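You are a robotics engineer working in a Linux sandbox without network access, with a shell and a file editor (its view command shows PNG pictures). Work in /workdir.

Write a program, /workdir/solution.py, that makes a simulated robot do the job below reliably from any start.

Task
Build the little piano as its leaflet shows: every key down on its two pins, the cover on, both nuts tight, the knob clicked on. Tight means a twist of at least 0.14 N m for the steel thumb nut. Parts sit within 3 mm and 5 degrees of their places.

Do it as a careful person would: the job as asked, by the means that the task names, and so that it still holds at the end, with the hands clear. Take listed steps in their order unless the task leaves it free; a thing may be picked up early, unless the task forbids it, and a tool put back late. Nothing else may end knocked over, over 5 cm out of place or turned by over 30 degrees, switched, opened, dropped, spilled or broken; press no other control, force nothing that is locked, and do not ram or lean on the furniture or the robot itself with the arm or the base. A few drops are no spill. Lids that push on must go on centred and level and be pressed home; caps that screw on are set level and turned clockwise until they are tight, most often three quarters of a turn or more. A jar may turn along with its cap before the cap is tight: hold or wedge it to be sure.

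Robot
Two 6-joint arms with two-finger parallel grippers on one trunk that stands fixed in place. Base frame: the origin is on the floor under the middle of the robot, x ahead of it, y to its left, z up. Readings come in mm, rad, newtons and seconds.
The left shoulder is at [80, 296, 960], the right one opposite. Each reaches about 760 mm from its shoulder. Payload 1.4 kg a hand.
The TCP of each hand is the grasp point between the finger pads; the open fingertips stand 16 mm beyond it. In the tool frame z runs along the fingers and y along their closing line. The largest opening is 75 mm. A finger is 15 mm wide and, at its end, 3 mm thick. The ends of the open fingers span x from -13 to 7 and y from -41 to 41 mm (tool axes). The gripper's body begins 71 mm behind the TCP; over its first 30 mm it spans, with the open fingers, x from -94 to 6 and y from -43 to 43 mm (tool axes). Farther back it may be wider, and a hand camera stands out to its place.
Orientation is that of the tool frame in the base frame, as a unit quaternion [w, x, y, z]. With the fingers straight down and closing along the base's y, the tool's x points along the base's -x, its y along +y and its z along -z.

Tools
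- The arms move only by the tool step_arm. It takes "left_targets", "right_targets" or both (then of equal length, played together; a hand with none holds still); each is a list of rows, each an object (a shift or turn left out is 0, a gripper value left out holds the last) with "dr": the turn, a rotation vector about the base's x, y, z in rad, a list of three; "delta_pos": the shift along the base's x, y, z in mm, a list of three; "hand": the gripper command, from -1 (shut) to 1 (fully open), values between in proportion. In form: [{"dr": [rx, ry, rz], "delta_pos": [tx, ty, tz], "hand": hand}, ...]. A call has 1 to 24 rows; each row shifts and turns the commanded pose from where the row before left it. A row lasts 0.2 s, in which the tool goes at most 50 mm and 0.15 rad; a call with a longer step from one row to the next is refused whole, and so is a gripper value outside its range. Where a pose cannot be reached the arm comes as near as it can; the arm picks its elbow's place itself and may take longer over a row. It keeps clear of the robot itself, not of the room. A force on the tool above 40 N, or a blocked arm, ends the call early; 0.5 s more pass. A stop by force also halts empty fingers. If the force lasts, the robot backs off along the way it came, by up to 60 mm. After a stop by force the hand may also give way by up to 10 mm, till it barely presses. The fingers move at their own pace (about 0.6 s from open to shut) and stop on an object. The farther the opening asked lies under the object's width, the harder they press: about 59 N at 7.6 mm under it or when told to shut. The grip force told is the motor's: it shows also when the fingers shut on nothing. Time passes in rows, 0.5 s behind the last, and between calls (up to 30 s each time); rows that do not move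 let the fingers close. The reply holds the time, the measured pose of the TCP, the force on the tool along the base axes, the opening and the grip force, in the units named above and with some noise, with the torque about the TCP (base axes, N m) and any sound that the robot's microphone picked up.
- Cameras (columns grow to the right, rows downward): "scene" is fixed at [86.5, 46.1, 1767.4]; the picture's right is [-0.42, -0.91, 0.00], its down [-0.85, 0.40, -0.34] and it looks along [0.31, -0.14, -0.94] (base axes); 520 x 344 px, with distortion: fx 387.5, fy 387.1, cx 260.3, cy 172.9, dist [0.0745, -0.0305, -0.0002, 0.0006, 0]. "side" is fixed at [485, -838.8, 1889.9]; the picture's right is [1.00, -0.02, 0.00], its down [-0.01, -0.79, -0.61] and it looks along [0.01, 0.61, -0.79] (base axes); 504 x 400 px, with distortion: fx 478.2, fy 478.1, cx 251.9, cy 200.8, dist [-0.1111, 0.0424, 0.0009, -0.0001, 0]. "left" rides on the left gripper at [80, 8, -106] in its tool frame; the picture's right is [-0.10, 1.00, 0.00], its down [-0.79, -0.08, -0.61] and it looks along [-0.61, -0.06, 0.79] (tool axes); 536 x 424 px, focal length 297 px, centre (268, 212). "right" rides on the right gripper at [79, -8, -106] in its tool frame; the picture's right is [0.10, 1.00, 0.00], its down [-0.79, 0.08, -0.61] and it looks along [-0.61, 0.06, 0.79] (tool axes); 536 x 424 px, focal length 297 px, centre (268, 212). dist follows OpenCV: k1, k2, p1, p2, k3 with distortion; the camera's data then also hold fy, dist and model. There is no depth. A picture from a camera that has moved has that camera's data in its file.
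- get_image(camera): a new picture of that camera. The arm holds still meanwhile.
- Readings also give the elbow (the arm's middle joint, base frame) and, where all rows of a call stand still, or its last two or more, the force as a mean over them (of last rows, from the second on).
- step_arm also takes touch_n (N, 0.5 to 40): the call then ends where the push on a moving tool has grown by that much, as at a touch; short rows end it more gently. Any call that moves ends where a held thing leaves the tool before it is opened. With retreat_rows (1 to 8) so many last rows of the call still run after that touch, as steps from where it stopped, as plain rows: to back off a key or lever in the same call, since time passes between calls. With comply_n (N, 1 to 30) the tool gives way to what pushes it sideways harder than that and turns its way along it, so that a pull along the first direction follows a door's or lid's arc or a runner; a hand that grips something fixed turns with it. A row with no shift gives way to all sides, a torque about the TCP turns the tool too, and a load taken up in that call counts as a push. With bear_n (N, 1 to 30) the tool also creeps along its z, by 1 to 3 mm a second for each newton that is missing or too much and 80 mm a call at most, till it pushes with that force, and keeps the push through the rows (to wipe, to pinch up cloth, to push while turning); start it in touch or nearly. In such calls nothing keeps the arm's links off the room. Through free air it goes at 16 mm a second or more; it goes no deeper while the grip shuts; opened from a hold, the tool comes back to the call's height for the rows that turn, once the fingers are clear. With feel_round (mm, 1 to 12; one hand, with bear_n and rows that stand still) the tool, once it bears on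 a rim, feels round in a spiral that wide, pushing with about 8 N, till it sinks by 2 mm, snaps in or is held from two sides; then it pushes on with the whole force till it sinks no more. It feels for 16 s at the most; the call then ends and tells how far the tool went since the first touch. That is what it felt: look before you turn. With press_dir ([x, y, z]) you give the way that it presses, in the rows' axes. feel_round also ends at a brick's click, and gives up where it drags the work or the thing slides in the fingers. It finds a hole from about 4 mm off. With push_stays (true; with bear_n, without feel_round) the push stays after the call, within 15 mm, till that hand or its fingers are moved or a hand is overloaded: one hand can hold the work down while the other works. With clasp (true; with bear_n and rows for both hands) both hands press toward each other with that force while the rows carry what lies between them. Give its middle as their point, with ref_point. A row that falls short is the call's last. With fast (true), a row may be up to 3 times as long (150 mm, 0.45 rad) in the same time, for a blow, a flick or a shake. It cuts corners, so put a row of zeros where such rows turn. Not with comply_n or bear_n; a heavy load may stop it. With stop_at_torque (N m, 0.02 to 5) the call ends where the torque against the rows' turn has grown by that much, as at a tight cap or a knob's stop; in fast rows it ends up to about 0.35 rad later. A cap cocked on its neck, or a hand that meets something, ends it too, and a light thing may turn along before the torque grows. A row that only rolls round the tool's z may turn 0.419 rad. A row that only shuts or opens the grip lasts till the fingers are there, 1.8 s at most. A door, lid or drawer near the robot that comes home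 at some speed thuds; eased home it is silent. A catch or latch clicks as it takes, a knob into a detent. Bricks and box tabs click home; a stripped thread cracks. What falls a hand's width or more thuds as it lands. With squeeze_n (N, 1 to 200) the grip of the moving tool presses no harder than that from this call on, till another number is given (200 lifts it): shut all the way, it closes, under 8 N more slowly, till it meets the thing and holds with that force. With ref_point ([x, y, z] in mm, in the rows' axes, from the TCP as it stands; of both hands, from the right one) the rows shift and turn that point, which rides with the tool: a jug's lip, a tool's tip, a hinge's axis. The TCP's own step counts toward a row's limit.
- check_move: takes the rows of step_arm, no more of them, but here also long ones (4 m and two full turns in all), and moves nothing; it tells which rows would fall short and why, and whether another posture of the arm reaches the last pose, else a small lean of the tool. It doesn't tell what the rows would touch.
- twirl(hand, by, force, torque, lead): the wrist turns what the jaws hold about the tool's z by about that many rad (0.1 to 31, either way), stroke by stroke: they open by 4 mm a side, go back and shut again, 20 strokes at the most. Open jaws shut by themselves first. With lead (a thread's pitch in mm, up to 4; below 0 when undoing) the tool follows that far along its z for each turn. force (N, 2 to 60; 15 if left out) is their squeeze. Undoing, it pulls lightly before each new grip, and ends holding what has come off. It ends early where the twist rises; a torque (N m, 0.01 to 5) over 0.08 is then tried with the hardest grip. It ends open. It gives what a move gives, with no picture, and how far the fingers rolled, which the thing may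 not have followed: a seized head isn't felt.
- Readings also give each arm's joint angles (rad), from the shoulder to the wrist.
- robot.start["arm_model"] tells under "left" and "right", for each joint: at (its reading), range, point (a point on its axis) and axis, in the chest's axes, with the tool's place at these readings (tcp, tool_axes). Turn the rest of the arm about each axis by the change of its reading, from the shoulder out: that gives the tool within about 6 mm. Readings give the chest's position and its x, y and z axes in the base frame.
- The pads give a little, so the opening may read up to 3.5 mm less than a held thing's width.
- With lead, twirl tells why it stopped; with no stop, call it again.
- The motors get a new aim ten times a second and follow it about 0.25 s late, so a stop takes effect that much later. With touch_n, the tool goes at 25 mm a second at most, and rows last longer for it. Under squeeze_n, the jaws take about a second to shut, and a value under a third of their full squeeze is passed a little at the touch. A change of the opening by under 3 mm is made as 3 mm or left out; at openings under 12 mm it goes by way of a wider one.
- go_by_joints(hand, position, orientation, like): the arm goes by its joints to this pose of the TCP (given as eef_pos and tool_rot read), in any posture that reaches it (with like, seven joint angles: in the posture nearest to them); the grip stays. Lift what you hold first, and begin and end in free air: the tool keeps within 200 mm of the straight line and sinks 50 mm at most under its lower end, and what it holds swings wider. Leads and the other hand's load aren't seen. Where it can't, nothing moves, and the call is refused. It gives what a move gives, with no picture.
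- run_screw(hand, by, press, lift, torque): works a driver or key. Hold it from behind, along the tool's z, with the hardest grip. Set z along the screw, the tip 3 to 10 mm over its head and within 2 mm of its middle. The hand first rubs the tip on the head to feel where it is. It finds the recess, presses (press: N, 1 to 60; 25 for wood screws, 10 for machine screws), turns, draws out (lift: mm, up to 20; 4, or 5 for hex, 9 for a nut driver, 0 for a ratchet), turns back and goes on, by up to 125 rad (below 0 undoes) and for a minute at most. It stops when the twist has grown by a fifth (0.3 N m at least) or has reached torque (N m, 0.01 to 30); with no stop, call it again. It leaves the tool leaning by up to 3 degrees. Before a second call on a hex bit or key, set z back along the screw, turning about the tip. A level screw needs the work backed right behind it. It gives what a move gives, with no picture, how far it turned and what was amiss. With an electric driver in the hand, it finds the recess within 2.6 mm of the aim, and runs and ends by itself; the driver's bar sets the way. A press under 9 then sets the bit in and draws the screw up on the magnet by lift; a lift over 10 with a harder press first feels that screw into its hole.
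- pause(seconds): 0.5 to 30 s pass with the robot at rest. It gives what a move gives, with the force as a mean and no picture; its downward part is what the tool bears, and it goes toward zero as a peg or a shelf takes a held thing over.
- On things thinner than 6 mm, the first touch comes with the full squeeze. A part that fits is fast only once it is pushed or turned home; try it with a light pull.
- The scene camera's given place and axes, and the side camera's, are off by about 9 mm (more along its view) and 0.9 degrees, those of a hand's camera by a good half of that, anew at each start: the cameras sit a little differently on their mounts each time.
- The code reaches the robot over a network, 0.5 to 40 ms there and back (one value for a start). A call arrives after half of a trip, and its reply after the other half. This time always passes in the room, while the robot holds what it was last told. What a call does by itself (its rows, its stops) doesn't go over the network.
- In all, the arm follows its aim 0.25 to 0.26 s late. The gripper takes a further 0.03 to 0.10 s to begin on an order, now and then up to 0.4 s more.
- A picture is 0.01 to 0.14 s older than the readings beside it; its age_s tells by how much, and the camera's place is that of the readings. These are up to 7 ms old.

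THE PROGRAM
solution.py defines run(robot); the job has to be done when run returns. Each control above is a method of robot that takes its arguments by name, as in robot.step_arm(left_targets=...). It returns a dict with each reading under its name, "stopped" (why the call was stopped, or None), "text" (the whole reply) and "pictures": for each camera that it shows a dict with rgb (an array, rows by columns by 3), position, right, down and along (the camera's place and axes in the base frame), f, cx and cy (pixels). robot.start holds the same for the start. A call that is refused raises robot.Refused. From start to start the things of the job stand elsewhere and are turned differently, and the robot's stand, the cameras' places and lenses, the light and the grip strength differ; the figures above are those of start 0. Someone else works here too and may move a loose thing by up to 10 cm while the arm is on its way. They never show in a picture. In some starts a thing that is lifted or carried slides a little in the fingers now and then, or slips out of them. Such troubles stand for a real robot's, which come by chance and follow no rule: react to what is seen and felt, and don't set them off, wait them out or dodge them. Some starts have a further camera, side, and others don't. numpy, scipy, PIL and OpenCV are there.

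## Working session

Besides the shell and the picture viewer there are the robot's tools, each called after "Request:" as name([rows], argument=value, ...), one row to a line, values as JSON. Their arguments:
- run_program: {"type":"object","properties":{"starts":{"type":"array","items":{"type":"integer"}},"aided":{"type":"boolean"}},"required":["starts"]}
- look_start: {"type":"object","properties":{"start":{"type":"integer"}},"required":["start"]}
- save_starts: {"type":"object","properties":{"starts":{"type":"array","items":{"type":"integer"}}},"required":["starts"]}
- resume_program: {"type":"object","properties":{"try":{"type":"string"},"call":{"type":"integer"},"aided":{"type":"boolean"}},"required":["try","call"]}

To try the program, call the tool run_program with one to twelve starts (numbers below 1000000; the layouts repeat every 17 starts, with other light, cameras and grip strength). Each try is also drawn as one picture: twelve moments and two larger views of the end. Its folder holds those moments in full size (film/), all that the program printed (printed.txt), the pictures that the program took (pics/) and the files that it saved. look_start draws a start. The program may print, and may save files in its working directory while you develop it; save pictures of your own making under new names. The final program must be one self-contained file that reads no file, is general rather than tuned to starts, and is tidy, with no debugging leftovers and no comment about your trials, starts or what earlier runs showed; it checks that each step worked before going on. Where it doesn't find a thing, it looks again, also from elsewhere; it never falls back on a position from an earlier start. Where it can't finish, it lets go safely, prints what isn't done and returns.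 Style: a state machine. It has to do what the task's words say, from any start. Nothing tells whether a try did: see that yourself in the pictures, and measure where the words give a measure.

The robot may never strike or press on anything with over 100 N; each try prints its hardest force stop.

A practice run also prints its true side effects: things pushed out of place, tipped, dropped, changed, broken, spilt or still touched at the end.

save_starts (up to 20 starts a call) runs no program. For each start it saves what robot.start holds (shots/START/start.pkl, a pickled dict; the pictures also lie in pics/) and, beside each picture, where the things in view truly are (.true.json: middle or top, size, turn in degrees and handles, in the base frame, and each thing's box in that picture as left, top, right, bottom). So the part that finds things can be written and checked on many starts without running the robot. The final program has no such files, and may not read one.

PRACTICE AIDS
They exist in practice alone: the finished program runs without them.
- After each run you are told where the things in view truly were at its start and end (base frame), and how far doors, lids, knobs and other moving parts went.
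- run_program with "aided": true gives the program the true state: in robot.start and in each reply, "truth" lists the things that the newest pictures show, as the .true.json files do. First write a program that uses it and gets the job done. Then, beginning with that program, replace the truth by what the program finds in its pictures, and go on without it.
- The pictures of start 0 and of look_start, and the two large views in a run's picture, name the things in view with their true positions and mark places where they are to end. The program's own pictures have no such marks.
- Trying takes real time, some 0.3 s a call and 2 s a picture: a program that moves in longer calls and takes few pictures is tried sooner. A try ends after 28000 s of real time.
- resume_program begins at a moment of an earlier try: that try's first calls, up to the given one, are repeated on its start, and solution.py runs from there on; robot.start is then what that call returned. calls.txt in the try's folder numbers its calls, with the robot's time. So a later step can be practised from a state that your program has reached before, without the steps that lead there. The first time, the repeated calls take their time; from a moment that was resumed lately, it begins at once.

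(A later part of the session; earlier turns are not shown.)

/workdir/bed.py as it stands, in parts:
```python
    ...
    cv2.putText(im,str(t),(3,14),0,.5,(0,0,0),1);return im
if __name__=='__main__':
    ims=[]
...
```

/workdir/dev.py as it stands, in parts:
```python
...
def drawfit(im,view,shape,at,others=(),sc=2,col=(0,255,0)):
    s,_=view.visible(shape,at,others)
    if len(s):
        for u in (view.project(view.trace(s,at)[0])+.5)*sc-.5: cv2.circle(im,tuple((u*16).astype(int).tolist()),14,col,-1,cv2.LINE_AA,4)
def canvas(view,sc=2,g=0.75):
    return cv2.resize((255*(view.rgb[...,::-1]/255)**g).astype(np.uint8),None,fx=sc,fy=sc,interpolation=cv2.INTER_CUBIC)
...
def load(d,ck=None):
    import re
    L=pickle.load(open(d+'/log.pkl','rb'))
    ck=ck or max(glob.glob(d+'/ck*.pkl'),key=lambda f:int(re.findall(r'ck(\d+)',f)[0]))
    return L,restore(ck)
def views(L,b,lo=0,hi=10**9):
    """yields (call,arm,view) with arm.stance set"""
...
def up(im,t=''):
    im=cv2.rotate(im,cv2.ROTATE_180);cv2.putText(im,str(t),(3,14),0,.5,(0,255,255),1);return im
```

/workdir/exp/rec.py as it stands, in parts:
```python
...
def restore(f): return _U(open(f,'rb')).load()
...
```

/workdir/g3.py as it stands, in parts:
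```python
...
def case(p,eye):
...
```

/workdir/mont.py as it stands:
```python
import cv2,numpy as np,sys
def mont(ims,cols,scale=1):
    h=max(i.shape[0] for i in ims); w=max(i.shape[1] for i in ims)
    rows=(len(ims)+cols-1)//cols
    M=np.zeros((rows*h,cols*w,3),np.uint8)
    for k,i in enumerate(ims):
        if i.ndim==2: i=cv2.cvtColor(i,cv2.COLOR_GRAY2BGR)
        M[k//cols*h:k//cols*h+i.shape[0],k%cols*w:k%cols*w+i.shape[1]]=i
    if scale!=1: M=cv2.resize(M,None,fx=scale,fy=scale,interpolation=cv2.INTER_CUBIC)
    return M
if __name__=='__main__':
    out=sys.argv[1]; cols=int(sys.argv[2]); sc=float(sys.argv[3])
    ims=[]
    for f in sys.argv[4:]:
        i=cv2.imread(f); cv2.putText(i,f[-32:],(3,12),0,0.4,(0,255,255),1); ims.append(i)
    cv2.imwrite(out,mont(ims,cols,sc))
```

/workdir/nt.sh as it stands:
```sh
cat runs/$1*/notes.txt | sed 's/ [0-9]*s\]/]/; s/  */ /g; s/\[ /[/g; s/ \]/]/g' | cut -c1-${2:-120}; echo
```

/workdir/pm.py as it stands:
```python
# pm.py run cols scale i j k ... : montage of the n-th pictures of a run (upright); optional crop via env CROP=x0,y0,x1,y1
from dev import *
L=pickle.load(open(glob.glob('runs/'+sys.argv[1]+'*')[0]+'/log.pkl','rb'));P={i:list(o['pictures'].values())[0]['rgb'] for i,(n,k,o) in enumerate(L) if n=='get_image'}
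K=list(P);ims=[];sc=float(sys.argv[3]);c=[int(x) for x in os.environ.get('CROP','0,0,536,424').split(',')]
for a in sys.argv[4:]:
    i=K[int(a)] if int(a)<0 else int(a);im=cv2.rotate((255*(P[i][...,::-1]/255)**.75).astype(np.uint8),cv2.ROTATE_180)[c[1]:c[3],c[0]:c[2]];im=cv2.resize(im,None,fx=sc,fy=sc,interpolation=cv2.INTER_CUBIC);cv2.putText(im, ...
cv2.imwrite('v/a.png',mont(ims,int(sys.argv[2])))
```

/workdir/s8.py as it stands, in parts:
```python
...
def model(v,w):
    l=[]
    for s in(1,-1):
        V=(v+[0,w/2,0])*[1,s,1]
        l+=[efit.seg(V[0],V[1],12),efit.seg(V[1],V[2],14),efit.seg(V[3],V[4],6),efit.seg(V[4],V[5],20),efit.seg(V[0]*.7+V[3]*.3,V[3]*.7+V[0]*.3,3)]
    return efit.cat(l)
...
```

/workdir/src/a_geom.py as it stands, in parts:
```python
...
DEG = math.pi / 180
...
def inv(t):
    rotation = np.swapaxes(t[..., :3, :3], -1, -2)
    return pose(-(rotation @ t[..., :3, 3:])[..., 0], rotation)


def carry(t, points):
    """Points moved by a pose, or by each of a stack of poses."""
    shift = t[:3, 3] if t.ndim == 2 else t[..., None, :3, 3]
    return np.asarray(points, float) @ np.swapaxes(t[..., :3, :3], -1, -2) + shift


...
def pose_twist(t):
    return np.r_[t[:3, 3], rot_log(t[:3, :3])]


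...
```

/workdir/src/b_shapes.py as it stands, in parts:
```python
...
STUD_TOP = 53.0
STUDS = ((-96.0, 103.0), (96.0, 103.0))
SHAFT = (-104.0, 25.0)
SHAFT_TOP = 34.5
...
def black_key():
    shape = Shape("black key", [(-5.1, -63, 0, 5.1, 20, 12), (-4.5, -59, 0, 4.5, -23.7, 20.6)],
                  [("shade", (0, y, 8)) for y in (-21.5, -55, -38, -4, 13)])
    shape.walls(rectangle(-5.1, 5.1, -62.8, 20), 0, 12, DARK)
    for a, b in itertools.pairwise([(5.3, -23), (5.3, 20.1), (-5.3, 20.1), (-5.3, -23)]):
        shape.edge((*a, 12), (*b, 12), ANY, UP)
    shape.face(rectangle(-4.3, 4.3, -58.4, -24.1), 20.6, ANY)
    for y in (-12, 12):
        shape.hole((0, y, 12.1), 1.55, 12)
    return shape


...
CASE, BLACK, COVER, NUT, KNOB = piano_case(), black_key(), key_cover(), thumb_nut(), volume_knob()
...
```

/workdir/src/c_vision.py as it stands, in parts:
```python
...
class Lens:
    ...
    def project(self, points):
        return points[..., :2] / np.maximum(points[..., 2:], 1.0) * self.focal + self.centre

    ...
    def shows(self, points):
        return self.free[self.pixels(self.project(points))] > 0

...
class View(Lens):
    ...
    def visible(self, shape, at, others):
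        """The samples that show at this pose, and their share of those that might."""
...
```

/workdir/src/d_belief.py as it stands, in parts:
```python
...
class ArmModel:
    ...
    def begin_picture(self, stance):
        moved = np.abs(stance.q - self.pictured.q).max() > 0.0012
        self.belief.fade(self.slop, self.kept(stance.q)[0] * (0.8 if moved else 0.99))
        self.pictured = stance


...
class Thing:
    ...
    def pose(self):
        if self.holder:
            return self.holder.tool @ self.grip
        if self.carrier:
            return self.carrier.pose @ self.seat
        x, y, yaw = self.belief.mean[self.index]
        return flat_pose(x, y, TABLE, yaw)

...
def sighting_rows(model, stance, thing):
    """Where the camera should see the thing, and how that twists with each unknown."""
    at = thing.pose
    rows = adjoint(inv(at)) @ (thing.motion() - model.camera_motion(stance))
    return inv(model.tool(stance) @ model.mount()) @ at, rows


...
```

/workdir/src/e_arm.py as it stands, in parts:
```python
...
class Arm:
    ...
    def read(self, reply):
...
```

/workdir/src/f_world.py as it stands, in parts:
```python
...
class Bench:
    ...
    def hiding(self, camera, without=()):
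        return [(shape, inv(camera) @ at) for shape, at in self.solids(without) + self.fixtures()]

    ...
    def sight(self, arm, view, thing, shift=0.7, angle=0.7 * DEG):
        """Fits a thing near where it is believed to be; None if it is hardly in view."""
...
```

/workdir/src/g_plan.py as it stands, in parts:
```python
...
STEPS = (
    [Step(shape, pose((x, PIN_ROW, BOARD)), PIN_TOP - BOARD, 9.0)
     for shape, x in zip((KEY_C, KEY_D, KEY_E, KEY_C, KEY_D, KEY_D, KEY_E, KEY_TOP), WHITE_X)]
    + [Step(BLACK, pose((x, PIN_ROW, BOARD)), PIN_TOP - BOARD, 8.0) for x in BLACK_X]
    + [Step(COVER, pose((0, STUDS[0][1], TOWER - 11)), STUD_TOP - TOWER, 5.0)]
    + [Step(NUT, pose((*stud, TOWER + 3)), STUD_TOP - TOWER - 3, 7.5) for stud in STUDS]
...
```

```bash
cd /workdir && cat > u7.py <<'E'
from dev import *
import re
d=glob.glob('runs/'+sys.argv[1]+'*')[0];lo,hi=int(sys.argv[2]),int(sys.argv[3]);L=pickle.load(open(d+'/log.pkl','rb'))
base=int(re.findall(r'\[(\d+)',open(d+'/notes.txt').read())[0]) if L[0][2]['time_s']>.01 else 0
cks=sorted((int(re.findall(r'ck(\d+)',f)[0]),f) for f in glob.glob(d+'/ck*.pkl'));f=([f for n,f in cks if n<=lo] or [cks[-1][1]])[-1];m=restore(f);b=m.bench
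st=STEPS[m.count];seat=b.case.pose@st.seat
for i in range(lo,hi+1):
    n,kw,o=L[i-base]
    if n!='step_arm' or isinstance(o,str): continue
    side='left' if 'left_targets' in kw else 'right';a=b.arms[side=='right'];a.read(o);rows=kw.get(side+'_targets',[])
    t=inv(seat)@a.tool
    if len(sys.argv)>4 and len(rows)<int(sys.argv[4]): continue
    print(i,len(rows),f"{np.sum([r.get('dr',[0,0,0])[2] for r in rows])/DEG:.1f}",t[:3,3].round(1),f"q6 {a.stance.q[5]/DEG:.1f} w {a.width} Tz {a.torque[2]:.2f} Fz {a.force[2]:.0f}",(o['stopped'] or '')[-60:-45],o.get('heard',''))
E
python u7.py 020_start39 530 725 10 | sed 's/  */ /g'; python u7.py 020_start39 613 650 | sed 's/  */ /g'
```

```text
534 12 -80.3 [-0.8 0.1 22.7] q6 -109.6 w 19.8 Tz 0.01 Fz 3 
538 24 172.2 [ 0.2 -1.6 18.8] q6 50.8 w 37.7 Tz -0.08 Fz -0 
541 24 -179.9 [-0.1 0.8 18.9] q6 -57.2 w 20.0 Tz 0.04 Fz 4 
546 24 172.0 [ 0.6 -1.7 19.4] q6 50.9 w 38.0 Tz -0.04 Fz -0 
549 24 -179.9 [ 0.1 0.8 19.2] q6 -56.8 w 20.2 Tz 0.05 Fz 4 
554 24 172.1 [ 0.7 -1.8 19.5] q6 50.7 w 38.1 Tz -0.07 Fz -1 
557 24 -179.9 [ 0.6 0.5 18.4] q6 -57.2 w 20.2 Tz 0.06 Fz 2 
562 24 172.0 [ 0.3 -1.3 18.5] q6 50.6 w 38.0 Tz -0.05 Fz -1 
565 24 -179.9 [ 0.6 0.4 19.6] q6 -57.3 w 19.8 Tz 0.04 Fz 3 
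570 24 171.9 [ 0.1 -1.3 18.6] q6 50.5 w 37.8 Tz 0.00 Fz -0 
573 24 -179.9 [-0.4 0.3 18.4] q6 -57.1 w 20.2 Tz 0.10 Fz 3 
578 24 172.0 [ 0.7 -2.4 19. ] q6 50.9 w 38.1 Tz -0.02 Fz 0 
581 24 -179.9 [ 0.2 0.3 18.7] q6 -57.2 w 20.2 Tz 0.03 Fz 3 
586 24 171.9 [ 0.3 -1.2 19.3] q6 50.7 w 38.1 Tz -0.02 Fz -1 
589 24 -179.9 [ 0.3 0.2 18.4] q6 -57.3 w 19.8 Tz 0.08 Fz 4 
594 24 171.8 [ 0.2 -2.3 19.6] q6 51.0 w 37.8 Tz -0.04 Fz 0 
597 24 -179.9 [ 1. 0.5 19.4] q6 -57.3 w 20.0 Tz 0.06 Fz 4 
602 24 171.9 [ 0.9 -1.7 19.7] q6 51.0 w 38.0 Tz -0.03 Fz -1 
605 24 -179.9 [ 0.1 0.2 18.6] q6 -57.1 w 20.2 Tz 0.05 Fz 3 
610 24 171.9 [ 0.2 -2.5 19.2] q6 50.8 w 38.0 Tz -0.09 Fz 1 
613 24 -179.9 [ 0. 1.6 18.6] q6 13.5 w 19.9 Tz -0.04 Fz -0 the amount aske 
647 21 140.8 [ 1. -1. 18.8] q6 109.3 w 38.4 Tz -0.02 Fz -1 
649 24 -180.0 [-0.4 0.4 16.4] q6 -56.8 w 19.9 Tz 0.21 Fz 1 
654 24 172.0 [ 0.7 -2.1 19.3] q6 50.9 w 37.8 Tz -0.05 Fz -1 
657 24 -179.9 [ 0. -0.5 16.1] q6 -56.8 w 19.9 Tz 0.18 Fz 1 
662 24 172.2 [ 0.8 -1.3 19.6] q6 50.9 w 37.8 Tz -0.02 Fz -1 
665 24 -179.9 [ 0.1 -0.2 16.4] q6 -56.7 w 19.9 Tz 0.18 Fz 0 
670 24 172.1 [ 0.5 -1.3 18.4] q6 51.1 w 37.8 Tz 0.02 Fz -0 
673 24 -179.9 [-0.4 -0.4 16.5] q6 -56.4 w 19.9 Tz 0.11 Fz 1 
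678 24 172.2 [ 0.7 -2.3 19.4] q6 50.7 w 37.8 Tz 0.00 Fz -0 
681 24 -179.9 [-0. -0.4 17. ] q6 -57.0 w 19.9 Tz 0.13 Fz 2 
686 24 172.1 [ 1. -1.5 18.7] q6 50.7 w 38.0 Tz -0.02 Fz -1 
689 24 -179.9 [-0.2 -0.3 15.9] q6 -56.8 w 19.9 Tz 0.11 Fz 0 
694 24 172.1 [ 0.4 -1.7 18.8] q6 50.8 w 38.0 Tz 0.04 Fz -1 
697 24 -179.9 [-0.9 -0.6 17.4] q6 -56.8 w 19.9 Tz 0.13 Fz 2 
702 24 171.9 [ 1.1 -3.6 18.9] q6 50.8 w 38.0 Tz -0.01 Fz 0 
705 24 -179.9 [-0. -0.9 16.5] q6 -56.5 w 19.9 Tz 0.10 Fz -0 
710 24 172.1 [ 1.1 -3.2 18.6] q6 51.0 w 38.0 Tz -0.08 Fz 1 
713 24 -179.9 [-1. -0.6 16.3] q6 -56.9 w 19.9 Tz 0.14 Fz 2 
718 24 172.3 [ 1. -1. 19.1] q6 51.0 w 37.8 Tz -0.05 Fz -2 
721 24 -179.9 [-0.6 -0.4 15.7] q6 -56.8 w 19.9 Tz 0.16 Fz 3 
613 24 -179.9 [ 2. 0.9 18.4] q6 13.5 w 19.9 Tz -0.04 Fz -0 the amount aske 
615 2 0.0 [ 1.5 0.8 18.3] q6 13.4 w 19.4 Tz 0.02 Fz -0 
616 2 -1.5 [ 1.5 0.9 18.3] q6 13.3 w 19.4 Tz 0.11 Fz 0 
617 2 -1.5 [ 0.9 1. 18.3] q6 12.3 w 19.4 Tz 0.17 Fz 1 
618 2 -1.5 [ 0.7 1.1 18.4] q6 11.3 w 19.4 Tz 0.18 Fz -1 
619 2 -1.5 [ 0.6 1.2 18.4] q6 10.1 w 19.4 Tz 0.16 Fz -1 
620 2 -1.5 [ 0.7 0.8 18.2] q6 8.6 w 19.4 Tz 0.20 Fz -1 
621 2 -1.5 [ 0.7 0.9 18.2] q6 7.4 w 19.4 Tz 0.20 Fz 0 
622 2 -1.5 [ 0.7 1. 18.2] q6 6.3 w 19.4 Tz 0.23 Fz 1 
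623 2 -1.5 [ 0.6 1. 18.2] q6 5.3 w 19.4 Tz 0.27 Fz 0 
624 2 -1.5 [ 0.8 1. 18.3] q6 4.1 w 19.4 Tz 0.30 Fz -0 
625 2 -1.5 [ 0.8 0.8 18.2] q6 2.7 w 19.4 Tz 0.32 Fz 0 
626 2 -1.5 [ 0.8 1.1 18. ] q6 1.3 w 19.4 Tz 0.35 Fz 3 
627 2 -1.5 [ 0.7 1.1 18.2] q6 0.0 w 19.4 Tz 0.32 Fz 2 
628 2 -1.5 [ 0.7 1.1 18.3] q6 -1.5 w 19.5 Tz 0.41 Fz -1 
629 2 -1.5 [ 1. 1.2 18.4] q6 -2.6 w 19.5 Tz 0.30 Fz 0 
630 2 -1.5 [ 0.8 1.2 18.3] q6 -4.0 w 19.6 Tz 0.38 Fz -0 
631 2 -1.5 [ 1.1 1.1 18.2] q6 -5.3 w 19.6 Tz 0.33 Fz 1 
632 2 -1.5 [ 1. 1.1 18.1] q6 -7.0 w 19.8 Tz 0.25 Fz 2 
633 2 -1.5 [ 0.7 1. 18. ] q6 -8.6 w 19.8 Tz 0.27 Fz 0 
634 2 -1.5 [ 0.7 1.1 18.1] q6 -10.0 w 19.8 Tz 0.26 Fz 1 
635 2 -1.5 [ 0.9 1. 18.1] q6 -11.4 w 19.8 Tz 0.26 Fz 0 
636 2 -1.5 [ 1. 0.9 18.1] q6 -12.7 w 19.8 Tz 0.18 Fz -0 
637 2 -1.5 [ 1. 1.4 18.2] q6 -14.2 w 19.8 Tz 0.17 Fz 1 
638 2 -1.5 [ 0.9 1.3 18. ] q6 -15.9 w 19.8 Tz 0.19 Fz 1 
639 2 -1.5 [ 1.4 1.2 18.1] q6 -17.4 w 19.8 Tz 0.12 Fz 2 
640 2 -1.5 [ 0.9 1. 18. ] q6 -19.2 w 19.6 Tz 0.09 Fz 0 
641 2 -1.5 [ 0.9 1.2 18. ] q6 -20.3 w 19.5 Tz 0.08 Fz 2 
642 2 -1.5 [ 0.9 1. 18.1] q6 -22.0 w 19.4 Tz 0.03 Fz 1 
643 2 0.9 [ 1. 0.9 18. ] q6 -21.8 w 19.4 Tz 0.00 Fz 1 
644 2 0.2 [ 1. 0.9 18. ] q6 -21.8 w 19.4 Tz 0.00 Fz 0 
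645 2 0.0 [ 0.9 1.1 18. ] q6 -21.9 w 38.4 Tz 0.02 Fz 0 
647 21 140.8 [ 1. -1. 18.8] q6 109.3 w 38.4 Tz -0.02 Fz -1 
648 2 0.0 [ 0.7 -1.5 19. ] q6 109.5 w 19.9 Tz 0.05 Fz -1 
649 24 -180.0 [-0.4 0.4 16.4] q6 -56.8 w 19.9 Tz 0.21 Fz 1 
650 8 -52.5 [-0.8 -0.7 14.8] q6 -109.4 w 19.8 Tz 0.01 Fz 3 
```

```bash
cd /workdir && python u7.py 020_start45 494 651 | sed 's/  */ /g' | awk 'NR<22 || NR%3==0 || /held|thing|amount/' | cut -c1-90; grep -h "case\|CASE" runs/020_start45/notes.txt | tail -4; python pm.py 020_start45 4 1.2 500 583 600 616 2>&1 | tail -1; grep -n get_image runs/020_start45/calls.txt | tail -7 | cut -c1-60
```

```text
494 2 0.0 [ 0.5 -1.3 18.7] q6 110.9 w 19.9 Tz 0.01 Fz -0 
495 24 -179.6 [-0.4 -0.2 17.3] q6 -51.2 w 19.9 Tz 0.08 Fz 3 
496 9 -59.9 [-0.9 0.6 16.6] q6 -109.5 w 19.9 Tz 0.03 Fz 5 
497 2 0.3 [-0.8 0.2 16.6] q6 -109.3 w 19.9 Tz 0.02 Fz 2 
498 2 0.0 [-0.5 -0.1 16.8] q6 -109.2 w 37.8 Tz -0.02 Fz 1 
500 24 171.8 [ 0.6 -1.8 19.1] q6 45.5 w 37.8 Tz -0.03 Fz 0 
501 10 67.3 [ 0. -1.3 18.2] q6 111.0 w 37.8 Tz -0.03 Fz -1 
502 2 0.0 [-0. -1. 18.8] q6 110.9 w 19.9 Tz 0.04 Fz -0 
503 24 -179.6 [-0.5 0.1 17.9] q6 -17.8 w 19.9 Tz -0.02 Fz -1 the amount aske 
505 2 0.0 [-0.4 -0. 17.9] q6 -18.0 w 19.3 Tz 0.02 Fz -0 
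506 2 -1.5 [-0.3 -0.2 17.9] q6 -18.0 w 19.3 Tz 0.08 Fz 1 
507 2 -1.5 [-0.1 -0.2 17.8] q6 -18.8 w 19.3 Tz 0.16 Fz 1 
508 2 -1.5 [-0.1 -0.1 17.8] q6 -20.0 w 19.3 Tz 0.17 Fz 2 
509 2 -1.5 [-0.1 -0.2 17.8] q6 -21.1 w 19.3 Tz 0.14 Fz 0 
510 2 -1.5 [-0.1 -0. 17.8] q6 -22.4 w 19.3 Tz 0.16 Fz 1 
511 2 -1.5 [ 0. -0.1 17.8] q6 -23.2 w 19.3 Tz 0.24 Fz 1 
512 2 -1.5 [-0.2 -0.1 17.9] q6 -24.5 w 19.3 Tz 0.22 Fz -1 
513 2 -1.5 [-0.1 -0.1 17.8] q6 -25.6 w 19.3 Tz 0.22 Fz 1 
514 2 -1.5 [-0. -0. 17.7] q6 -26.7 w 19.3 Tz 0.19 Fz -1 
515 2 -1.5 [-0.1 0.1 17.7] q6 -27.9 w 19.3 Tz 0.25 Fz -0 
516 2 -1.5 [-0.1 0. 17.8] q6 -29.0 w 19.3 Tz 0.25 Fz 0 
519 2 -1.5 [-0.2 0. 18. ] q6 -32.6 w 19.6 Tz 0.34 Fz -2 
522 2 -1.5 [-0. -0.2 17.8] q6 -36.0 w 19.6 Tz 0.36 Fz 0 
525 2 -1.5 [-0.1 -0.4 17.7] q6 -40.4 w 19.6 Tz 0.32 Fz -2 
528 2 -1.5 [-0.4 -0.3 17.8] q6 -44.5 w 19.9 Tz 0.30 Fz -2 
531 2 -1.5 [-0.3 -0.2 18.1] q6 -48.5 w 19.9 Tz 0.21 Fz -1 
534 2 -1.5 [-0.2 -0.3 17.9] q6 -53.3 w 19.6 Tz 0.12 Fz -1 
537 2 -1.5 [ 0. -0.7 18.3] q6 -56.7 w 19.6 Tz 0.17 Fz -1 
540 2 -1.5 [ 0. -1. 18.4] q6 -59.8 w 19.3 Tz 0.26 Fz -2 
543 2 -1.5 [ 2.3 -0.6 18.5] q6 -63.8 w 19.6 Tz 0.28 Fz -3 
546 2 -1.5 [ 5.2 -1.6 19.6] q6 -67.6 w 19.6 Tz 0.33 Fz -1 
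549 2 -1.5 [ 8.1 -2.1 20.3] q6 -71.6 w 19.6 Tz 0.33 Fz -3 
552 2 -1.5 [ 9.8 -2.9 21.1] q6 -75.7 w 19.9 Tz 0.32 Fz -2 
555 2 -1.5 [10. -2.5 20.9] q6 -80.5 w 20.2 Tz 0.30 Fz -1 
558 2 -1.5 [10. -2.6 21.1] q6 -84.6 w 20.2 Tz 0.28 Fz -2 
561 2 -1.5 [ 9.6 -3.3 22. ] q6 -89.1 w 19.9 Tz 0.17 Fz -1 
564 2 -1.5 [ 6.8 -4.2 21.7] q6 -93.6 w 19.9 Tz 0.18 Fz -3 
567 2 -1.5 [ 6.7 -4.7 21.4] q6 -97.7 w 19.6 Tz 0.22 Fz -3 
570 2 -1.5 [ 4.8 -6.1 21.4] q6 -101.5 w 19.6 Tz 0.31 Fz -4 
573 2 -1.5 [ 3.1 -7.4 21.4] q6 -106.2 w 19.6 Tz 0.31 Fz -4 
576 2 -1.5 [ 1.8 -9.3 21.3] q6 -110.8 w 19.6 Tz 0.29 Fz -4 
579 2 -1.5 [ 1.3 -10.4 21.3] q6 -115.6 w 19.6 Tz 0.29 Fz -4 
582 2 0.0 [ 1.7 -9.9 18.1] q6 -114.6 w 37.5 Tz 0.02 Fz -1 
586 2 0.0 [-2.7 -4.3 19.8] q6 110.9 w 19.6 Tz -0.02 Fz 0 
587 24 -179.6 [-1.6 -3.9 18.6] q6 95.3 w 19.9 Tz -0.07 Fz 2 the amount aske 
590 2 -1.5 [-1.7 -3.7 18.6] q6 95.1 w 19.3 Tz 0.19 Fz 1 
593 2 -1.5 [-1.5 -3. 18.7] q6 92.2 w 19.3 Tz 0.23 Fz 2 
596 2 -1.5 [-1.6 -1.3 19. ] q6 86.4 w 18.8 Tz 0.09 Fz -0 
599 2 0.0 [-1.3 -1. 18.6] q6 86.6 w 37.8 Tz -0.02 Fz 0 
603 24 -179.6 [-6.8 7.4 15.1] q6 84.2 w 0.0 Tz 0.00 Fz -0 ng left the too 
607 2 -1.5 [-6.3 7.9 15.2] q6 81.7 w 0.0 Tz 0.05 Fz 1 
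610 2 -1.5 [-5.8 8. 15.1] q6 77.6 w 0.0 Tz 0.00 Fz 0 
613 2 0.2 [-4.9 8. 15.3] q6 74.8 w 0.0 Tz 0.00 Fz -0 
617 7 35.7 [ 1. 0.1 21.2] q6 110.6 w 38.1 Tz 0.00 Fz 1 
619 24 -179.6 [ 0.4 -2.5 20.7] q6 98.6 w 19.9 Tz -0.02 Fz 0 the amount aske 
621 2 0.0 [ 0.4 -2.3 20.7] q6 98.7 w 19.3 Tz -0.03 Fz 0 
624 2 -1.5 [ 1. -1.7 20.8] q6 97.2 w 19.3 Tz 0.30 Fz 1 
627 2 -1.5 [ 0.8 -1. 20.9] q6 93.0 w 19.3 Tz 0.33 Fz 0 
630 2 -1.5 [ 0.6 -0.4 20.7] q6 88.4 w 19.6 Tz 0.27 Fz -1 
633 2 -1.5 [ 0.4 1.6 20.8] q6 82.6 w 18.8 Tz 0.08 Fz 1 
636 2 -1.5 [ 0.9 2.3 21. ] q6 79.1 w 18.5 Tz 0.18 Fz 1 
639 2 -1.5 [ 1.1 2.8 20.9] q6 75.2 w 18.5 Tz 0.21 Fz 0 
643 2 -1.5 [ 1.9 6. 20.8] q6 70.0 w 0.0 Tz 0.04 Fz 0 
646 2 -0.0 [ 2.4 5.3 20.8] q6 69.1 w 0.0 Tz 0.01 Fz -0 
650 2 0.0 [-9.2 -4.2 18.4] q6 110.6 w 0.0 Tz -0.02 Fz 0 ng left the too 
[216 597s] MOVE_CASE [494. 100.] -45 to [354. 220.] -30 L at [-104.   86.   43.] yaw 90 tilt 12
[244 638s]   case [361. 215.] -30
KeyError: 500
483:483 856.3 s get_image
491:491 877.4 s get_image
499:499 898.5 s get_image
583:583 987.7 s get_image
600:600 1010.8 s get_image
616:616 1028.5 s get_image
648:648 1061.1 s get_image
```

```bash
cd /workdir && cat > u8.py <<'E'
# u8.py run ck lo hi : case fits in the pictures lo..hi using checkpoint ck
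from dev import *
d=glob.glob('runs/'+sys.argv[1]+'*')[0];ck=glob.glob(d+f'/ck{sys.argv[2]}_*')[0];lo,hi=int(sys.argv[3]),int(sys.argv[4])
L=pickle.load(open(d+'/log.pkl','rb'));m=restore(ck);b=m.bench;ims=[]
for i,a,v in views(L,b,lo,hi):
    a.model.begin_picture(a.stance)
    ex,rows=sighting_rows(a.model,a.stance,b.case);oth=b.hiding(a.camera,[b.case]);f=b.sight(a,v,b.case)
    print(i,a.side,'share',round(v.visible(CASE,ex,oth)[1],2),'fit',f and (round(f.support,2),round(f.seen,2),pose_twist(inv(ex)@f.pose).round(2)))
    im=canvas(v,1);drawfit(im,v,CASE,f.pose if f else ex,oth,1);ims.append(up(im,i))
cv2.imwrite('v/a.png',mont(ims[-6:],3))
E
bash nt.sh 020_start37 130 | grep -A14 "CHOOSE 13" | sed -n '1,200p' | grep -B12 -m1 TROUBLE | tail -13;  bash nt.sh 020_start38 130 | grep -B22 -m1 "TROUBLE TIGHTEN" | grep -v held
```

```text
[1070] == ck 1070 CHOOSE 13
[1070] FERRY cover [730. -35.] 51 R at [-101. 0. 20.] yaw 0 tilt 45 [386. 330.]
[1089] grasp w 49.5 off [-1.2 1.8 -2.8]
[1091] held [-0.3 -0.7 -0.7 0. 0.1 -0.3] 49.5 1
[1094] held [-0.2 -0.7 -0.8 0. 0.1 -0.3] 49.5 1
[1110] laid
[1111] == ck 1111 CHOOSE 13
[1111] MOUNT cover [388. 330.] 43 L at [8. -0. 20.] yaw 0 tilt 12 
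[1128] grasp w 49.1 off [-0.7 0.2 -0.7]
[1130] held [0.4 0. 0. 0.2 0.1 -0.] 49.1 0
[1133] held [0.6 0. -0.2 0.2 0.1 -0.] 49.1 0
[1133] TROUBLE SET_DOWN 13 the case is not where it was
[945] MOUNT cover [697. -212.] 174 R at [66. 0. 21.] yaw 180 tilt 24 
[963] grasp w 49.3 off [2.9 1.3 -1.7]
[993] height [0.2 0.9 5.5 0.1 0.1 -0.1] [1. 5.7] [-0.2 0.6 -3.2]
[998] touch 0.52
[999] measure 0.97
[1000] == ck 1000 CHOOSE 14
[1000] FERRY nut [530. -128.] 0 R at [-2. -1. 18.] yaw 20 tilt 15 [269. 16.]
[1017] grasp w 19.7 off [0.5 -1.1 0.5]
[1043] laid
[1044] == ck 1044 CHOOSE 14
[1044] MOUNT nut [270. 16.] 76 L at [0. 0. 17.] yaw -170 tilt 0 
[1061] grasp w 19.4 off [-0.4 0.6 -0.2]
[1064] == ck 1064 TIGHTEN 14
[1067] TROUBLE TIGHTEN 14 the case is not where it was
```

```bash
cd /workdir && python u8.py 020_start38 1044 1045 1125; cp v/a.png v/b.png; python u8.py 020_start37 1111 1112 1176; python - <<'E'
import cv2,numpy as np
a=cv2.imread('/workdir/v/a.png');b=cv2.imread('/workdir/v/b.png');print(a.shape,b.shape)
E
```

```text
1049 left share 0.14 fit (np.float64(0.86), np.float64(0.14), array([ 0.57, -0.36,  0.1 , -0.  , -0.  , -0.  ]))
1051 left share 0.14 fit (np.float64(0.85), np.float64(0.14), array([ 1.33, -0.87,  0.16, -0.  , -0.  , -0.  ]))
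1063 left share 0.17 fit (np.float64(0.86), np.float64(0.17), array([ 0.74, -0.44,  0.13, -0.  , -0.  ,  0.  ]))
1067 left share 0.07 fit None
1073 left share 0.0 fit None
1096 left share 0.0 fit None
1100 left share 0.09 fit None
1102 left share 0.05 fit None
1117 left share 0.06 fit None
1120 left share 0.07 fit None
1125 left share 0.0 fit None
1115 left share 0.0 fit None
1117 left share 0.0 fit None
1130 left share 0.0 fit None
1133 left share 0.14 fit (np.float64(0.68), np.float64(0.14), array([ 0.06, -0.33,  0.61, -0.  , -0.  , -0.  ]))
1138 left share 0.16 fit (np.float64(0.86), np.float64(0.16), array([-0.69,  0.89, -0.01,  0.  ,  0.  ,  0.  ]))
1154 left share 0.17 fit (np.float64(0.88), np.float64(0.17), array([-0.4 ,  0.6 ,  0.03,  0.  , -0.  , -0.  ]))
1157 left share 0.17 fit (np.float64(0.87), np.float64(0.17), array([-0.7 , -0.02, -0.08,  0.  , -0.  , -0.  ]))
1159 left share 0.15 fit (np.float64(0.87), np.float64(0.16), array([-0.62,  0.44, -0.14,  0.  , -0.  , -0.  ]))
1173 left share 0.16 fit (np.float64(0.86), np.float64(0.16), array([-0.55,  0.37,  0.11,  0.  , -0.  , -0.  ]))
1175 left share 0.15 fit (np.float64(0.68), np.float64(0.15), array([ 0.  , -0.08,  0.36,  0.  , -0.  , -0.  ]))
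(848, 1608, 3) (848, 1608, 3)
```

View /workdir/v/b.png

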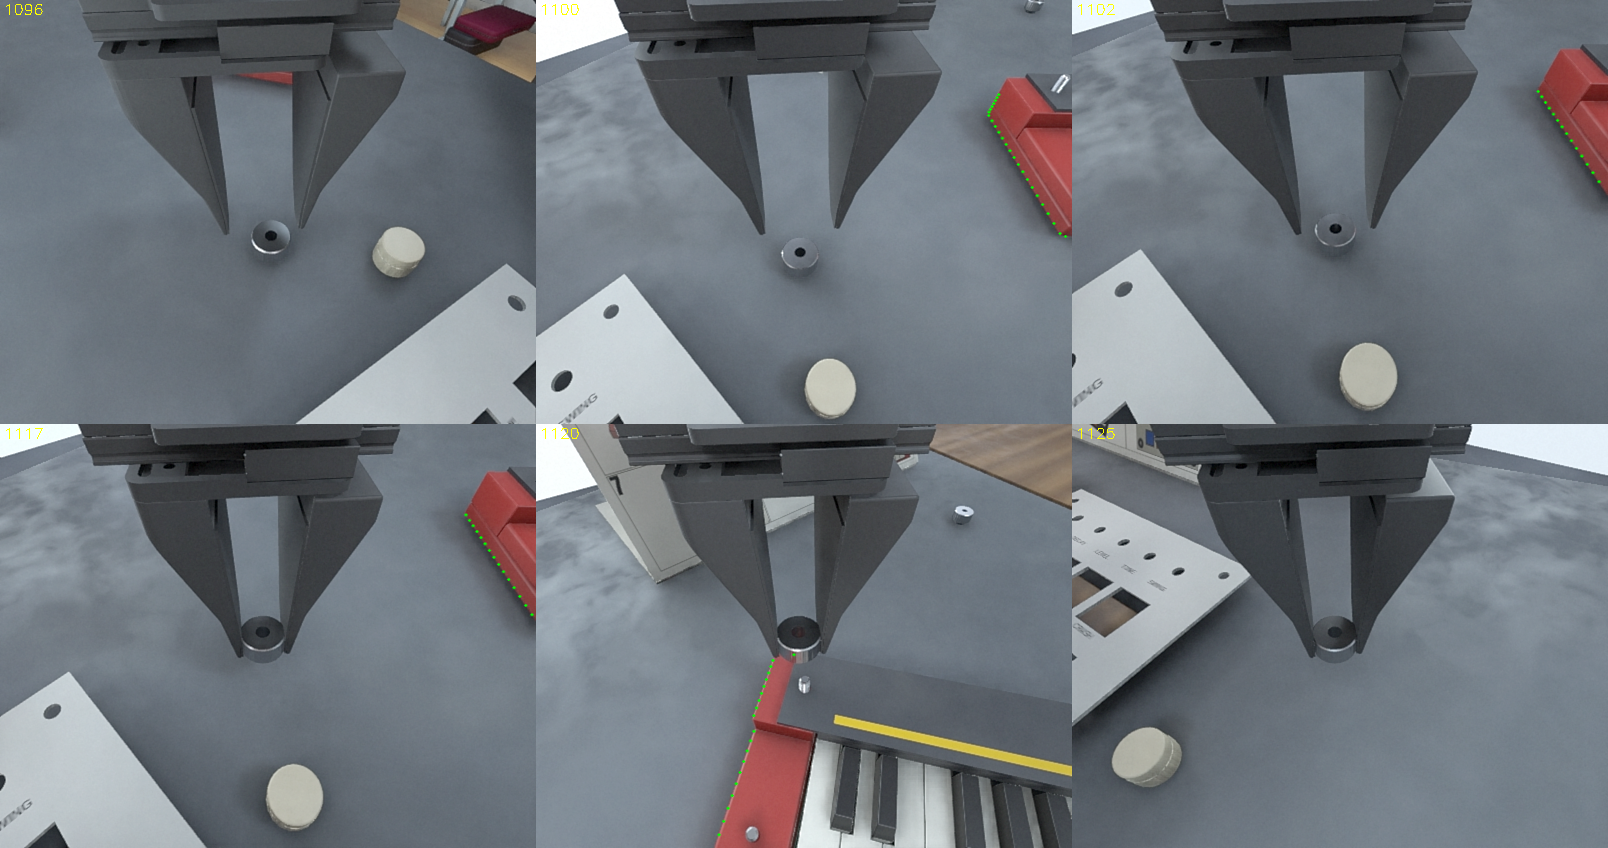

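```bash
cd /workdir && cat > u9.py <<'E'
# crops round given case points in pictures where they show
from dev import *
import re
def cks(d): return sorted((int(re.findall(r'ck(\d+)',f)[0]),f) for f in glob.glob(d+'/ck*.pkl'))
def allviews(run,lo=0,hi=10**9):
    d=glob.glob('runs/'+run+'*')[0];L=pickle.load(open(d+'/log.pkl','rb'));C=cks(d)
    for (n0,f),(n1,_) in zip(C,C[1:]+[(len(L),0)]):
        if n1<lo or n0>hi: continue
        m=restore(f);b=m.bench
        for i,a,v in views(L,b,max(n0,lo),min(n1,hi)):
            a.model.begin_picture(a.stance);yield i,m,a,v
def crop(v,p,r=28,sc=4):
    u=v.project(p);M=np.array([[-sc,0,sc*(u[0]+r)],[0,-sc,sc*(u[1]+r)]],float)
    return cv2.warpAffine((255*(v.rgb[...,::-1]/255)**.8).astype(np.uint8),M,(2*r*sc,2*r*sc),flags=cv2.INTER_CUBIC),M
if __name__=='__main__':
  ims=[]
  for run,lo,hi,k in (('020_start38',900,1600,5),('020_start39',400,730,5),('020_start45',300,650,4),('020_start37',600,1200,5),('020_start42',800,1400,5)):
    got=[]
    for i,m,a,v in allviews(run,lo,hi):
        b=m.bench;ex=inv(a.camera)@b.case.pose
        for p in [(*STUDS[0],STUD_TOP-3),(*STUDS[1],STUD_TOP-3),(*SHAFT,SHAFT_TOP-3)]:
            q=carry(ex,p)
            if q[2]>40 and np.linalg.norm(q)<200 and v.shows(q[None])[0]: got.append((i,crop(v,q,20,4)[0]))
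    for j in np.linspace(0,len(got)-1,k*2).astype(int): im=got[j][1].copy();cv2.putText(im,f'{run[-2:]} {got[j][0]}',(2,12),0,.4,(0,255,255));ims.append(im)
  cv2.imwrite('v/a.png',mont(ims,10))
E
python u9.py
```

```text
(no output)
```

View /workdir/v/a.png

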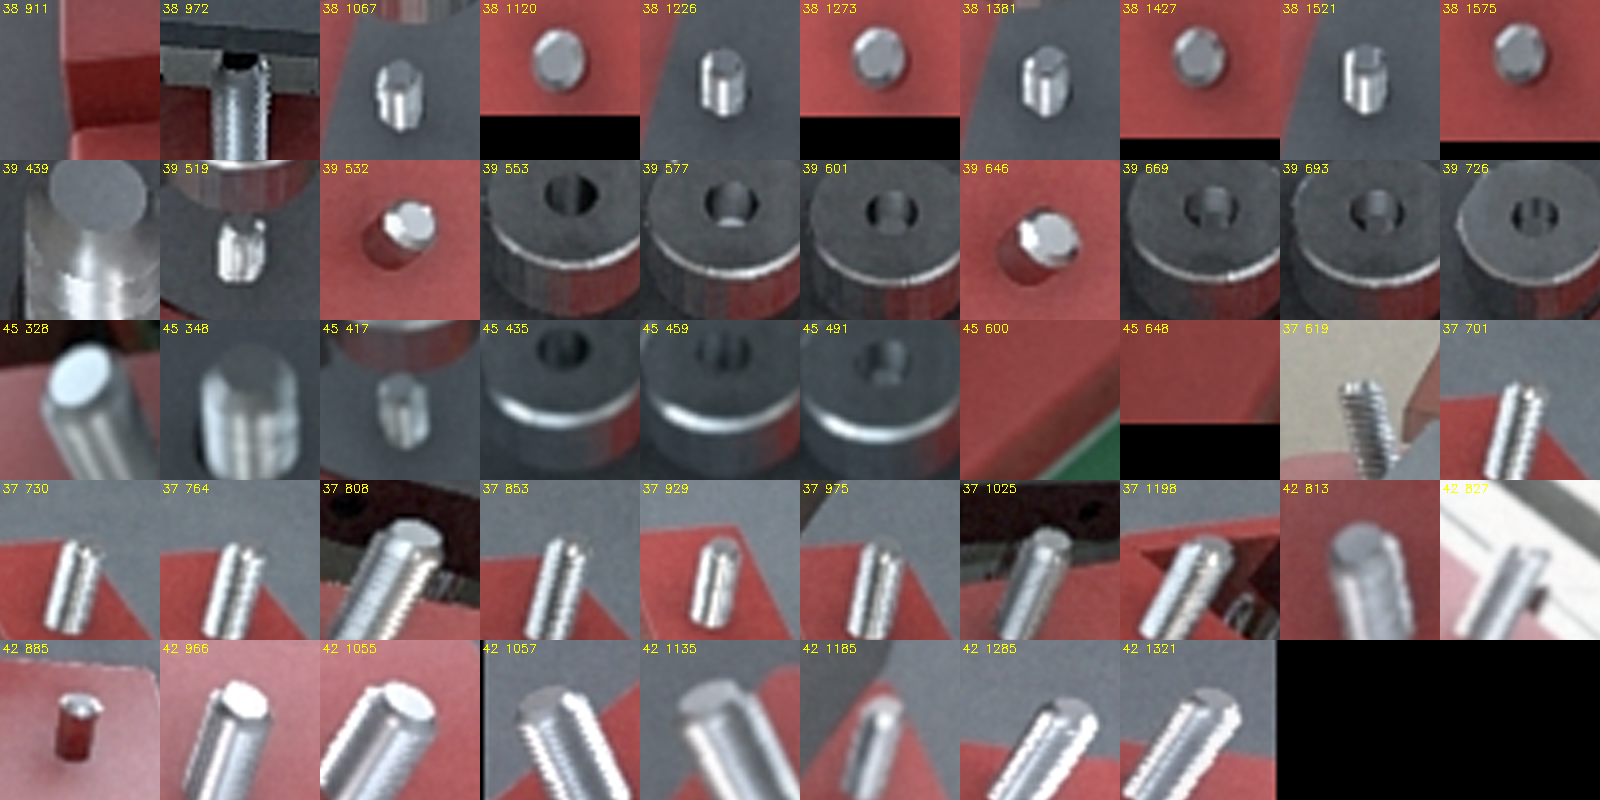

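```bash
cd /workdir && for r in 34 37 43 42; do echo "--- $r"; bash nt.sh 020_start$r 130 | awk '/CHOOSE 8$/{f=1} /CHOOSE 13$/{f=0} f' | grep -v "held\|== ck\|laid\|grasp\|FERRY b" | head -42 | sed 's/height/h/; s/black key/bk/' | cut -c1-105; done
```

```text
--- 34
[772] MOUNT bk [464. 238.] -44 L at [-0. -40. 20.] yaw 90 tilt 12 
[813] h [0.6 0.5 12.2 0.8 -0.2 0.1] [0.8 12.4] [-0.7 -0. -7.9]
[814] rock
[815] h [-0.1 2.4 11.2 4. -0.2 0.3] [2.5 12.] [0.1 0.1 -3.6]
[816] rock
[817] h [0.5 1.7 7.3 -0.3 0.1 0.1] [1.8 7.3] [-0.4 0.2 -3.9]
[822] touch 0.82
[823] MOUNT bk [492. -55.] -75 L at [0. -42. 21.] yaw 90 tilt 24 
[864] h [-0.2 -0.1 12.3 1.1 -0.3 0.2] [0.3 12.5] [-2.8 0.5 -7.9]
[865] rock
[866] h [-0.1 -0.3 7.3 1. -0.1 0.] [0.3 7.5] [-2.7 0.6 -3.2]
[871] touch 0.5
[872] MOUNT bk [328. 316.] 157 L at [-0. -54. 19.] yaw -90 tilt 0 
[911] h [-0.2 0.2 7.7 0.4 0.1 -0.] [0.3 7.8] [-0.5 -1. -3.1]
[916] touch 1.28
[957] MOUNT bk [286. 94.] 155 L at [0. -43. 20.] yaw 90 tilt 35 
[1002] h [0.2 2.7 11.1 1.3 0.1 0.2] [2.7 11.4] [-0.6 -1.1 -1.7]
[1003] rock
[1009] h [-0. -12.6 15.9 -2.1 0.1 -0.7] [12.6 16.3] [-0.8 -1.1 -7.2]
[1023] h [1. 2. 25.4 0.8 -0.6 0.1] [2.3 25.5] [-4.3 -1.6 -7.3]
[1024] orbit 3.0
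[1025] h [1.1 2.4 25.3 1.2 -0.5 0.3] [2.7 25.6] [-4.6 -1.7 -7.1]
[1026] orbit 5.0
[1028] h [0.3 1. 25.1 1.3 -0.1 0.1] [1.1 25.4] [-3.3 -2.1 -10.4]
[1042] h [1.7 0.8 25.5 0.7 -0.7 -0.1] [1.9 25.7] [-3.9 0.5 -8.2]
[1043] orbit 3.0
[1044] h [1.8 1. 25.5 0.9 -0.7 -0.] [2. 25.7] [-4.1 0.5 -8.]
[1045] orbit 5.0
[1046] h [1.4 1.1 25.4 1. -0.6 -0.] [1.7 25.7] [-4. 0.3 -8.]
[1060] h [-0.1 1.9 25.5 1. -0.6 0.2] [1.9 25.7] [-3.1 -0. -7.7]
[1061] orbit 3.0
[1062] h [-0.2 2.5 25.4 1.3 -0.2 0.2] [2.5 25.7] [-3.9 -1.1 -7.5]
[1063] orbit 5.0
[1064] h [-0.1 2.6 25.4 1.4 -0.2 0.4] [2.6 25.7] [-4.2 -1.5 -7.4]
[1078] h [1.3 2.2 25.8 0.7 -0.9 0.1] [2.5 25.9] [-4. 1.2 -9.]
[1079] orbit 3.0
[1080] h [1.5 2.8 25.6 0.9 -0.9 0.1] [3.2 25.7] [-4.7 -0.1 -8.4]
[1081] orbit 5.0
[1082] h [1.7 2.3 25.6 0.9 -0.6 0.2] [2.9 25.8] [-4.8 -0.5 -8.]
[1084] TROUBLE SET_DOWN 11 the bk does not go into its seat
[1102] MOUNT bk [468. -12.] -108 L at [0. -43. 20.] yaw 90 tilt 35 
[1141] h [-0.3 3.3 10.8 1.4 -0.3 0.6] [3.3 11.1] [-0.8 -0.1 -4.1]
--- 37
[478] MOUNT bk [353. 390.] -35 L at [0. -40. 20.] yaw 90 tilt 12 
[521] h [0.6 -0.6 13. 0.8 -0.3 0.3] [0.9 13.2] [0.1 -0.9 -7.1]
[522] rock
[523] h [0.5 -0.2 12.5 0.5 -0.3 0.3] [0.6 12.6] [0.2 -1.2 -7.]
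[524] rock
[525] h [0.2 -0.1 12.5 0.6 -0.1 0.5] [0.3 12.6] [0.2 -1. -7.]
[530] touch -2.79
[531] MOUNT bk [487. 397.] -47 L at [-0. -42. 21.] yaw 90 tilt 24 
[568] h [-0.1 1.7 9. -0.4 -0.2 0.8] [1.7 9.1] [0. -1. -1.4]
[573] touch 0.93
[574] MOUNT bk [434. 197.] -74 L at [-0. -43. 20.] yaw 90 tilt 35 
[617] h [0.6 -0.3 12.4 1.3 -0.2 0.3] [0.7 12.7] [0.5 0.1 -7.3]
[618] rock
[619] h [0.4 1.5 9.2 0.3 -0.2 0.3] [1.6 9.2] [0.1 0.1 -2.3]
[624] touch 0.77
[625] MOVE_CASE [570. 113.] -45 to [390. 73.] -90 L at [-104. 84. 43.] yaw 90 tilt 24
[653] case [395. 73.] -89
[654] MOUNT bk [490. 290.] -166 L at [0. -40. 20.] yaw 90 tilt 12 
[699] h [0.4 -3.3 14.3 -0.9 0.1 0.3] [3.3 14.5] [-0.1 -0.3 -7.2]
[700] orbit 3.0
[701] h [0.4 -3.3 14.4 -1. 0.1 0.3] [3.3 14.6] [-0. 0. -7.3]
[702] orbit 5.0
[703] h [0.4 -3.3 14.4 -1. 0.2 0.3] [3.3 14.6] [-0.1 0.1 -7.3]
[720] h [0.4 0.1 22.7 0.2 -0.2 0.3] [0.5 22.7] [-0.8 0.4 -7.8]
[721] orbit 3.0
[722] h [1.1 1.2 22.8 0.7 -0. 0.1] [1.6 23.] [-1.9 0.9 -7.5]
[723] orbit 5.0
[724] h [1.1 0.6 23.1 1.4 0.1 0.] [1.3 23.4] [-2.2 0.7 -7.4]
[741] h [1. 0.3 22.6 0.1 -0.1 -0.] [1.1 22.6] [-1.1 0.8 -7.3]
[742] orbit 3.0
[743] h [1.2 0.9 22.8 0.6 -0.4 -0.] [1.6 22.9] [-1.9 1.1 -7.1]
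[744] orbit 5.0
[745] h [1.4 0.8 23.1 0.6 0.1 -0.3] [1.7 23.2] [-2.4 1.2 -7.1]
[762] h [-1. 0.1 22.9 0.2 -0.2 0.5] [1.1 22.9] [-0.6 0.3 -8.1]
[763] orbit 3.0
[764] h [-0.4 1.1 22.9 0.6 -0.3 0.4] [1.2 23.] [-1.2 0.9 -7.6]
[765] orbit 5.0
[766] h [-0.4 0. 23.3 1. -0.3 0.5] [0.5 23.5] [-1.1 1.2 -7.7]
[783] h [-0.5 0.1 23. -0.2 0.2 0.5] [0.6 23.] [1.6 -2.9 -7.6]
[784] orbit 3.0
[785] h [-0.2 0.2 23. -0.1 0.1 0.4] [0.3 23.1] [1.6 -2.6 -7.6]
[786] orbit 5.0
--- 43
[749] MOUNT bk [410. 473.] -129 L at [0. -43. 20.] yaw 90 tilt 35 
[789] h [-0. 2.5 10. 0.2 0. 0.4] [2.5 10.1] [-0.7 0.1 -3.2]
[790] rock
[791] h [-0.2 2.6 9.2 -0.6 -0. 0.] [2.6 9.3] [-1. -1.2 -1.5]
[796] touch 0.48
[833] MOUNT bk [300. 214.] -45 L at [0. -43. 20.] yaw 90 tilt 35 
[889] h [-0.2 0.9 12.8 1.7 0.5 -0.3] [0.9 13.1] [-6.4 -1.2 -7.2]
[890] rock
[891] h [-0.8 3.3 10.9 1.4 0.5 -0.1] [3.5 11.2] [-6.9 -0.7 -2.5]
[892] rock
[897] h [-0.8 2.9 10.4 3.1 0.5 -0.4] [3.1 11.1] [-7.3 -0.6 -7.6]
[902] touch 0.39
[946] MOUNT bk [293. 341.] 3 L at [0. -42. 21.] yaw 90 tilt 24 
[994] h [0.2 -0.4 12.6 1.1 0.3 0.8] [0.6 12.8] [-2.7 -0.2 -8.1]
[995] rock
[996] h [-0.4 0.1 8.1 1.2 0.4 0.3] [0.5 8.3] [-3.8 -0.3 -3.6]
[1001] touch 0.21
[1039] MOUNT bk [283. 234.] -29 L at [0. -42. 21.] yaw 90 tilt 24 
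[1083] h [-0.1 0.4 12.1 1.1 0.1 -0.2] [0.5 12.3] [-1.9 2.3 -7.8]
[1084] rock
[1085] h [0.3 0.3 13. 1.8 0. -0.6] [0.5 13.4] [-2.1 2.5 -7.9]
[1086] rock
[1087] h [0.3 0.4 12.7 1.6 0.1 -1.] [0.6 13.] [-2.2 3.4 -8.1]
[1092] orbit 3.0
[1095] orbit 4.5
[1098] touch 10.08
[1106] TROUBLE SET_DOWN 11 the fingers did not get down beside the bk
[1148] MOUNT bk [366. 316.] -170 L at [0. -42. 21.] yaw 90 tilt 24 
[1191] h [-1.5 0.2 21.4 0.4 0.3 -0.3] [1.6 21.5] [-6.6 0.3 -7.6]
[1192] orbit 3.0
[1193] h [-2.1 0.6 21.4 0.6 0.3 -0.3] [2.2 21.5] [-7. 0.4 -7.3]
[1194] orbit 5.0
[1196] h [-2.9 0.1 20.5 0.4 0.1 -0.2] [3. 20.6] [-7.4 -0.7 -9.7]
[1218] h [-0.9 0.9 22.1 0.4 0.3 -0.1] [1.3 22.1] [-5.4 0.9 -8.1]
[1219] orbit 3.0
[1220] h [-2.5 1.5 21.2 0.4 0.5 0.] [3. 21.3] [-6.9 0.8 -7.7]
[1221] orbit 5.0
[1222] h [-3.2 1.4 20.6 0.1 0.5 0.1] [3.5 20.6] [-7.3 0.6 -7.2]
[1241] h [-0.7 1.3 22.5 0.7 0.4 -0.1] [1.5 22.6] [-5.6 1.1 -7.3]
[1242] orbit 3.0
[1243] h [-1.2 1.2 22.1 0.6 0.5 0.1] [1.7 22.2] [-6. 0.4 -7.5]
[1244] orbit 5.0
--- 42
[860] MOUNT bk [296. 119.] 162 R at [0. -34. 21.] yaw -90 tilt 24 
[898] h [-0.3 0.4 7.2 -0.1 0.2 0.2] [0.5 7.3] [2.3 -1.6 3.]
[903] touch -0.57
[946] MOUNT bk [296. 54.] 133 R at [-0. -34. 21.] yaw -90 tilt 24 
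[985] h [-0.3 0.6 7.2 -0.1 0.3 0.1] [0.7 7.2] [0.9 -0.7 -1.1]
[990] touch -0.19
[1031] MOUNT bk [272. 126.] 162 R at [0. -34. 21.] yaw -90 tilt 24 
[1082] h [0.3 -0.6 12. 0.2 0.1 -0.] [0.7 12.1] [-0.6 -0.7 -8.3]
[1083] rock
[1084] h [-0.6 -0.5 6.8 -0. 0.3 -0.6] [0.8 6.8] [-1.5 0.6 -3.6]
[1089] touch 0.22
[1090] MOUNT bk [524. 150.] 82 L at [-0. -34. 21.] yaw -90 tilt 24 
[1133] h [-0.3 0.2 12.3 0.7 0.7 0.2] [0.4 12.5] [-1. -0.6 -8.1]
[1134] rock
[1135] h [-0.5 0.4 7.8 0.8 -0.1 -0.3] [0.6 8.] [-1. 0.2 -3.8]
[1140] touch 0.74
[1141] MOUNT bk [370. 326.] -105 L at [0. -38. 19.] yaw 90 tilt 0 
[1183] h [-0.1 -0.6 12.5 0.6 0.5 -0.2] [0.6 12.6] [-1. 1.7 -7.]
[1184] rock
[1185] h [0. 0.8 7.2 0.2 0.2 -0.8] [0.8 7.3] [-1.2 1.9 -3.1]
[1190] touch 0.67
```

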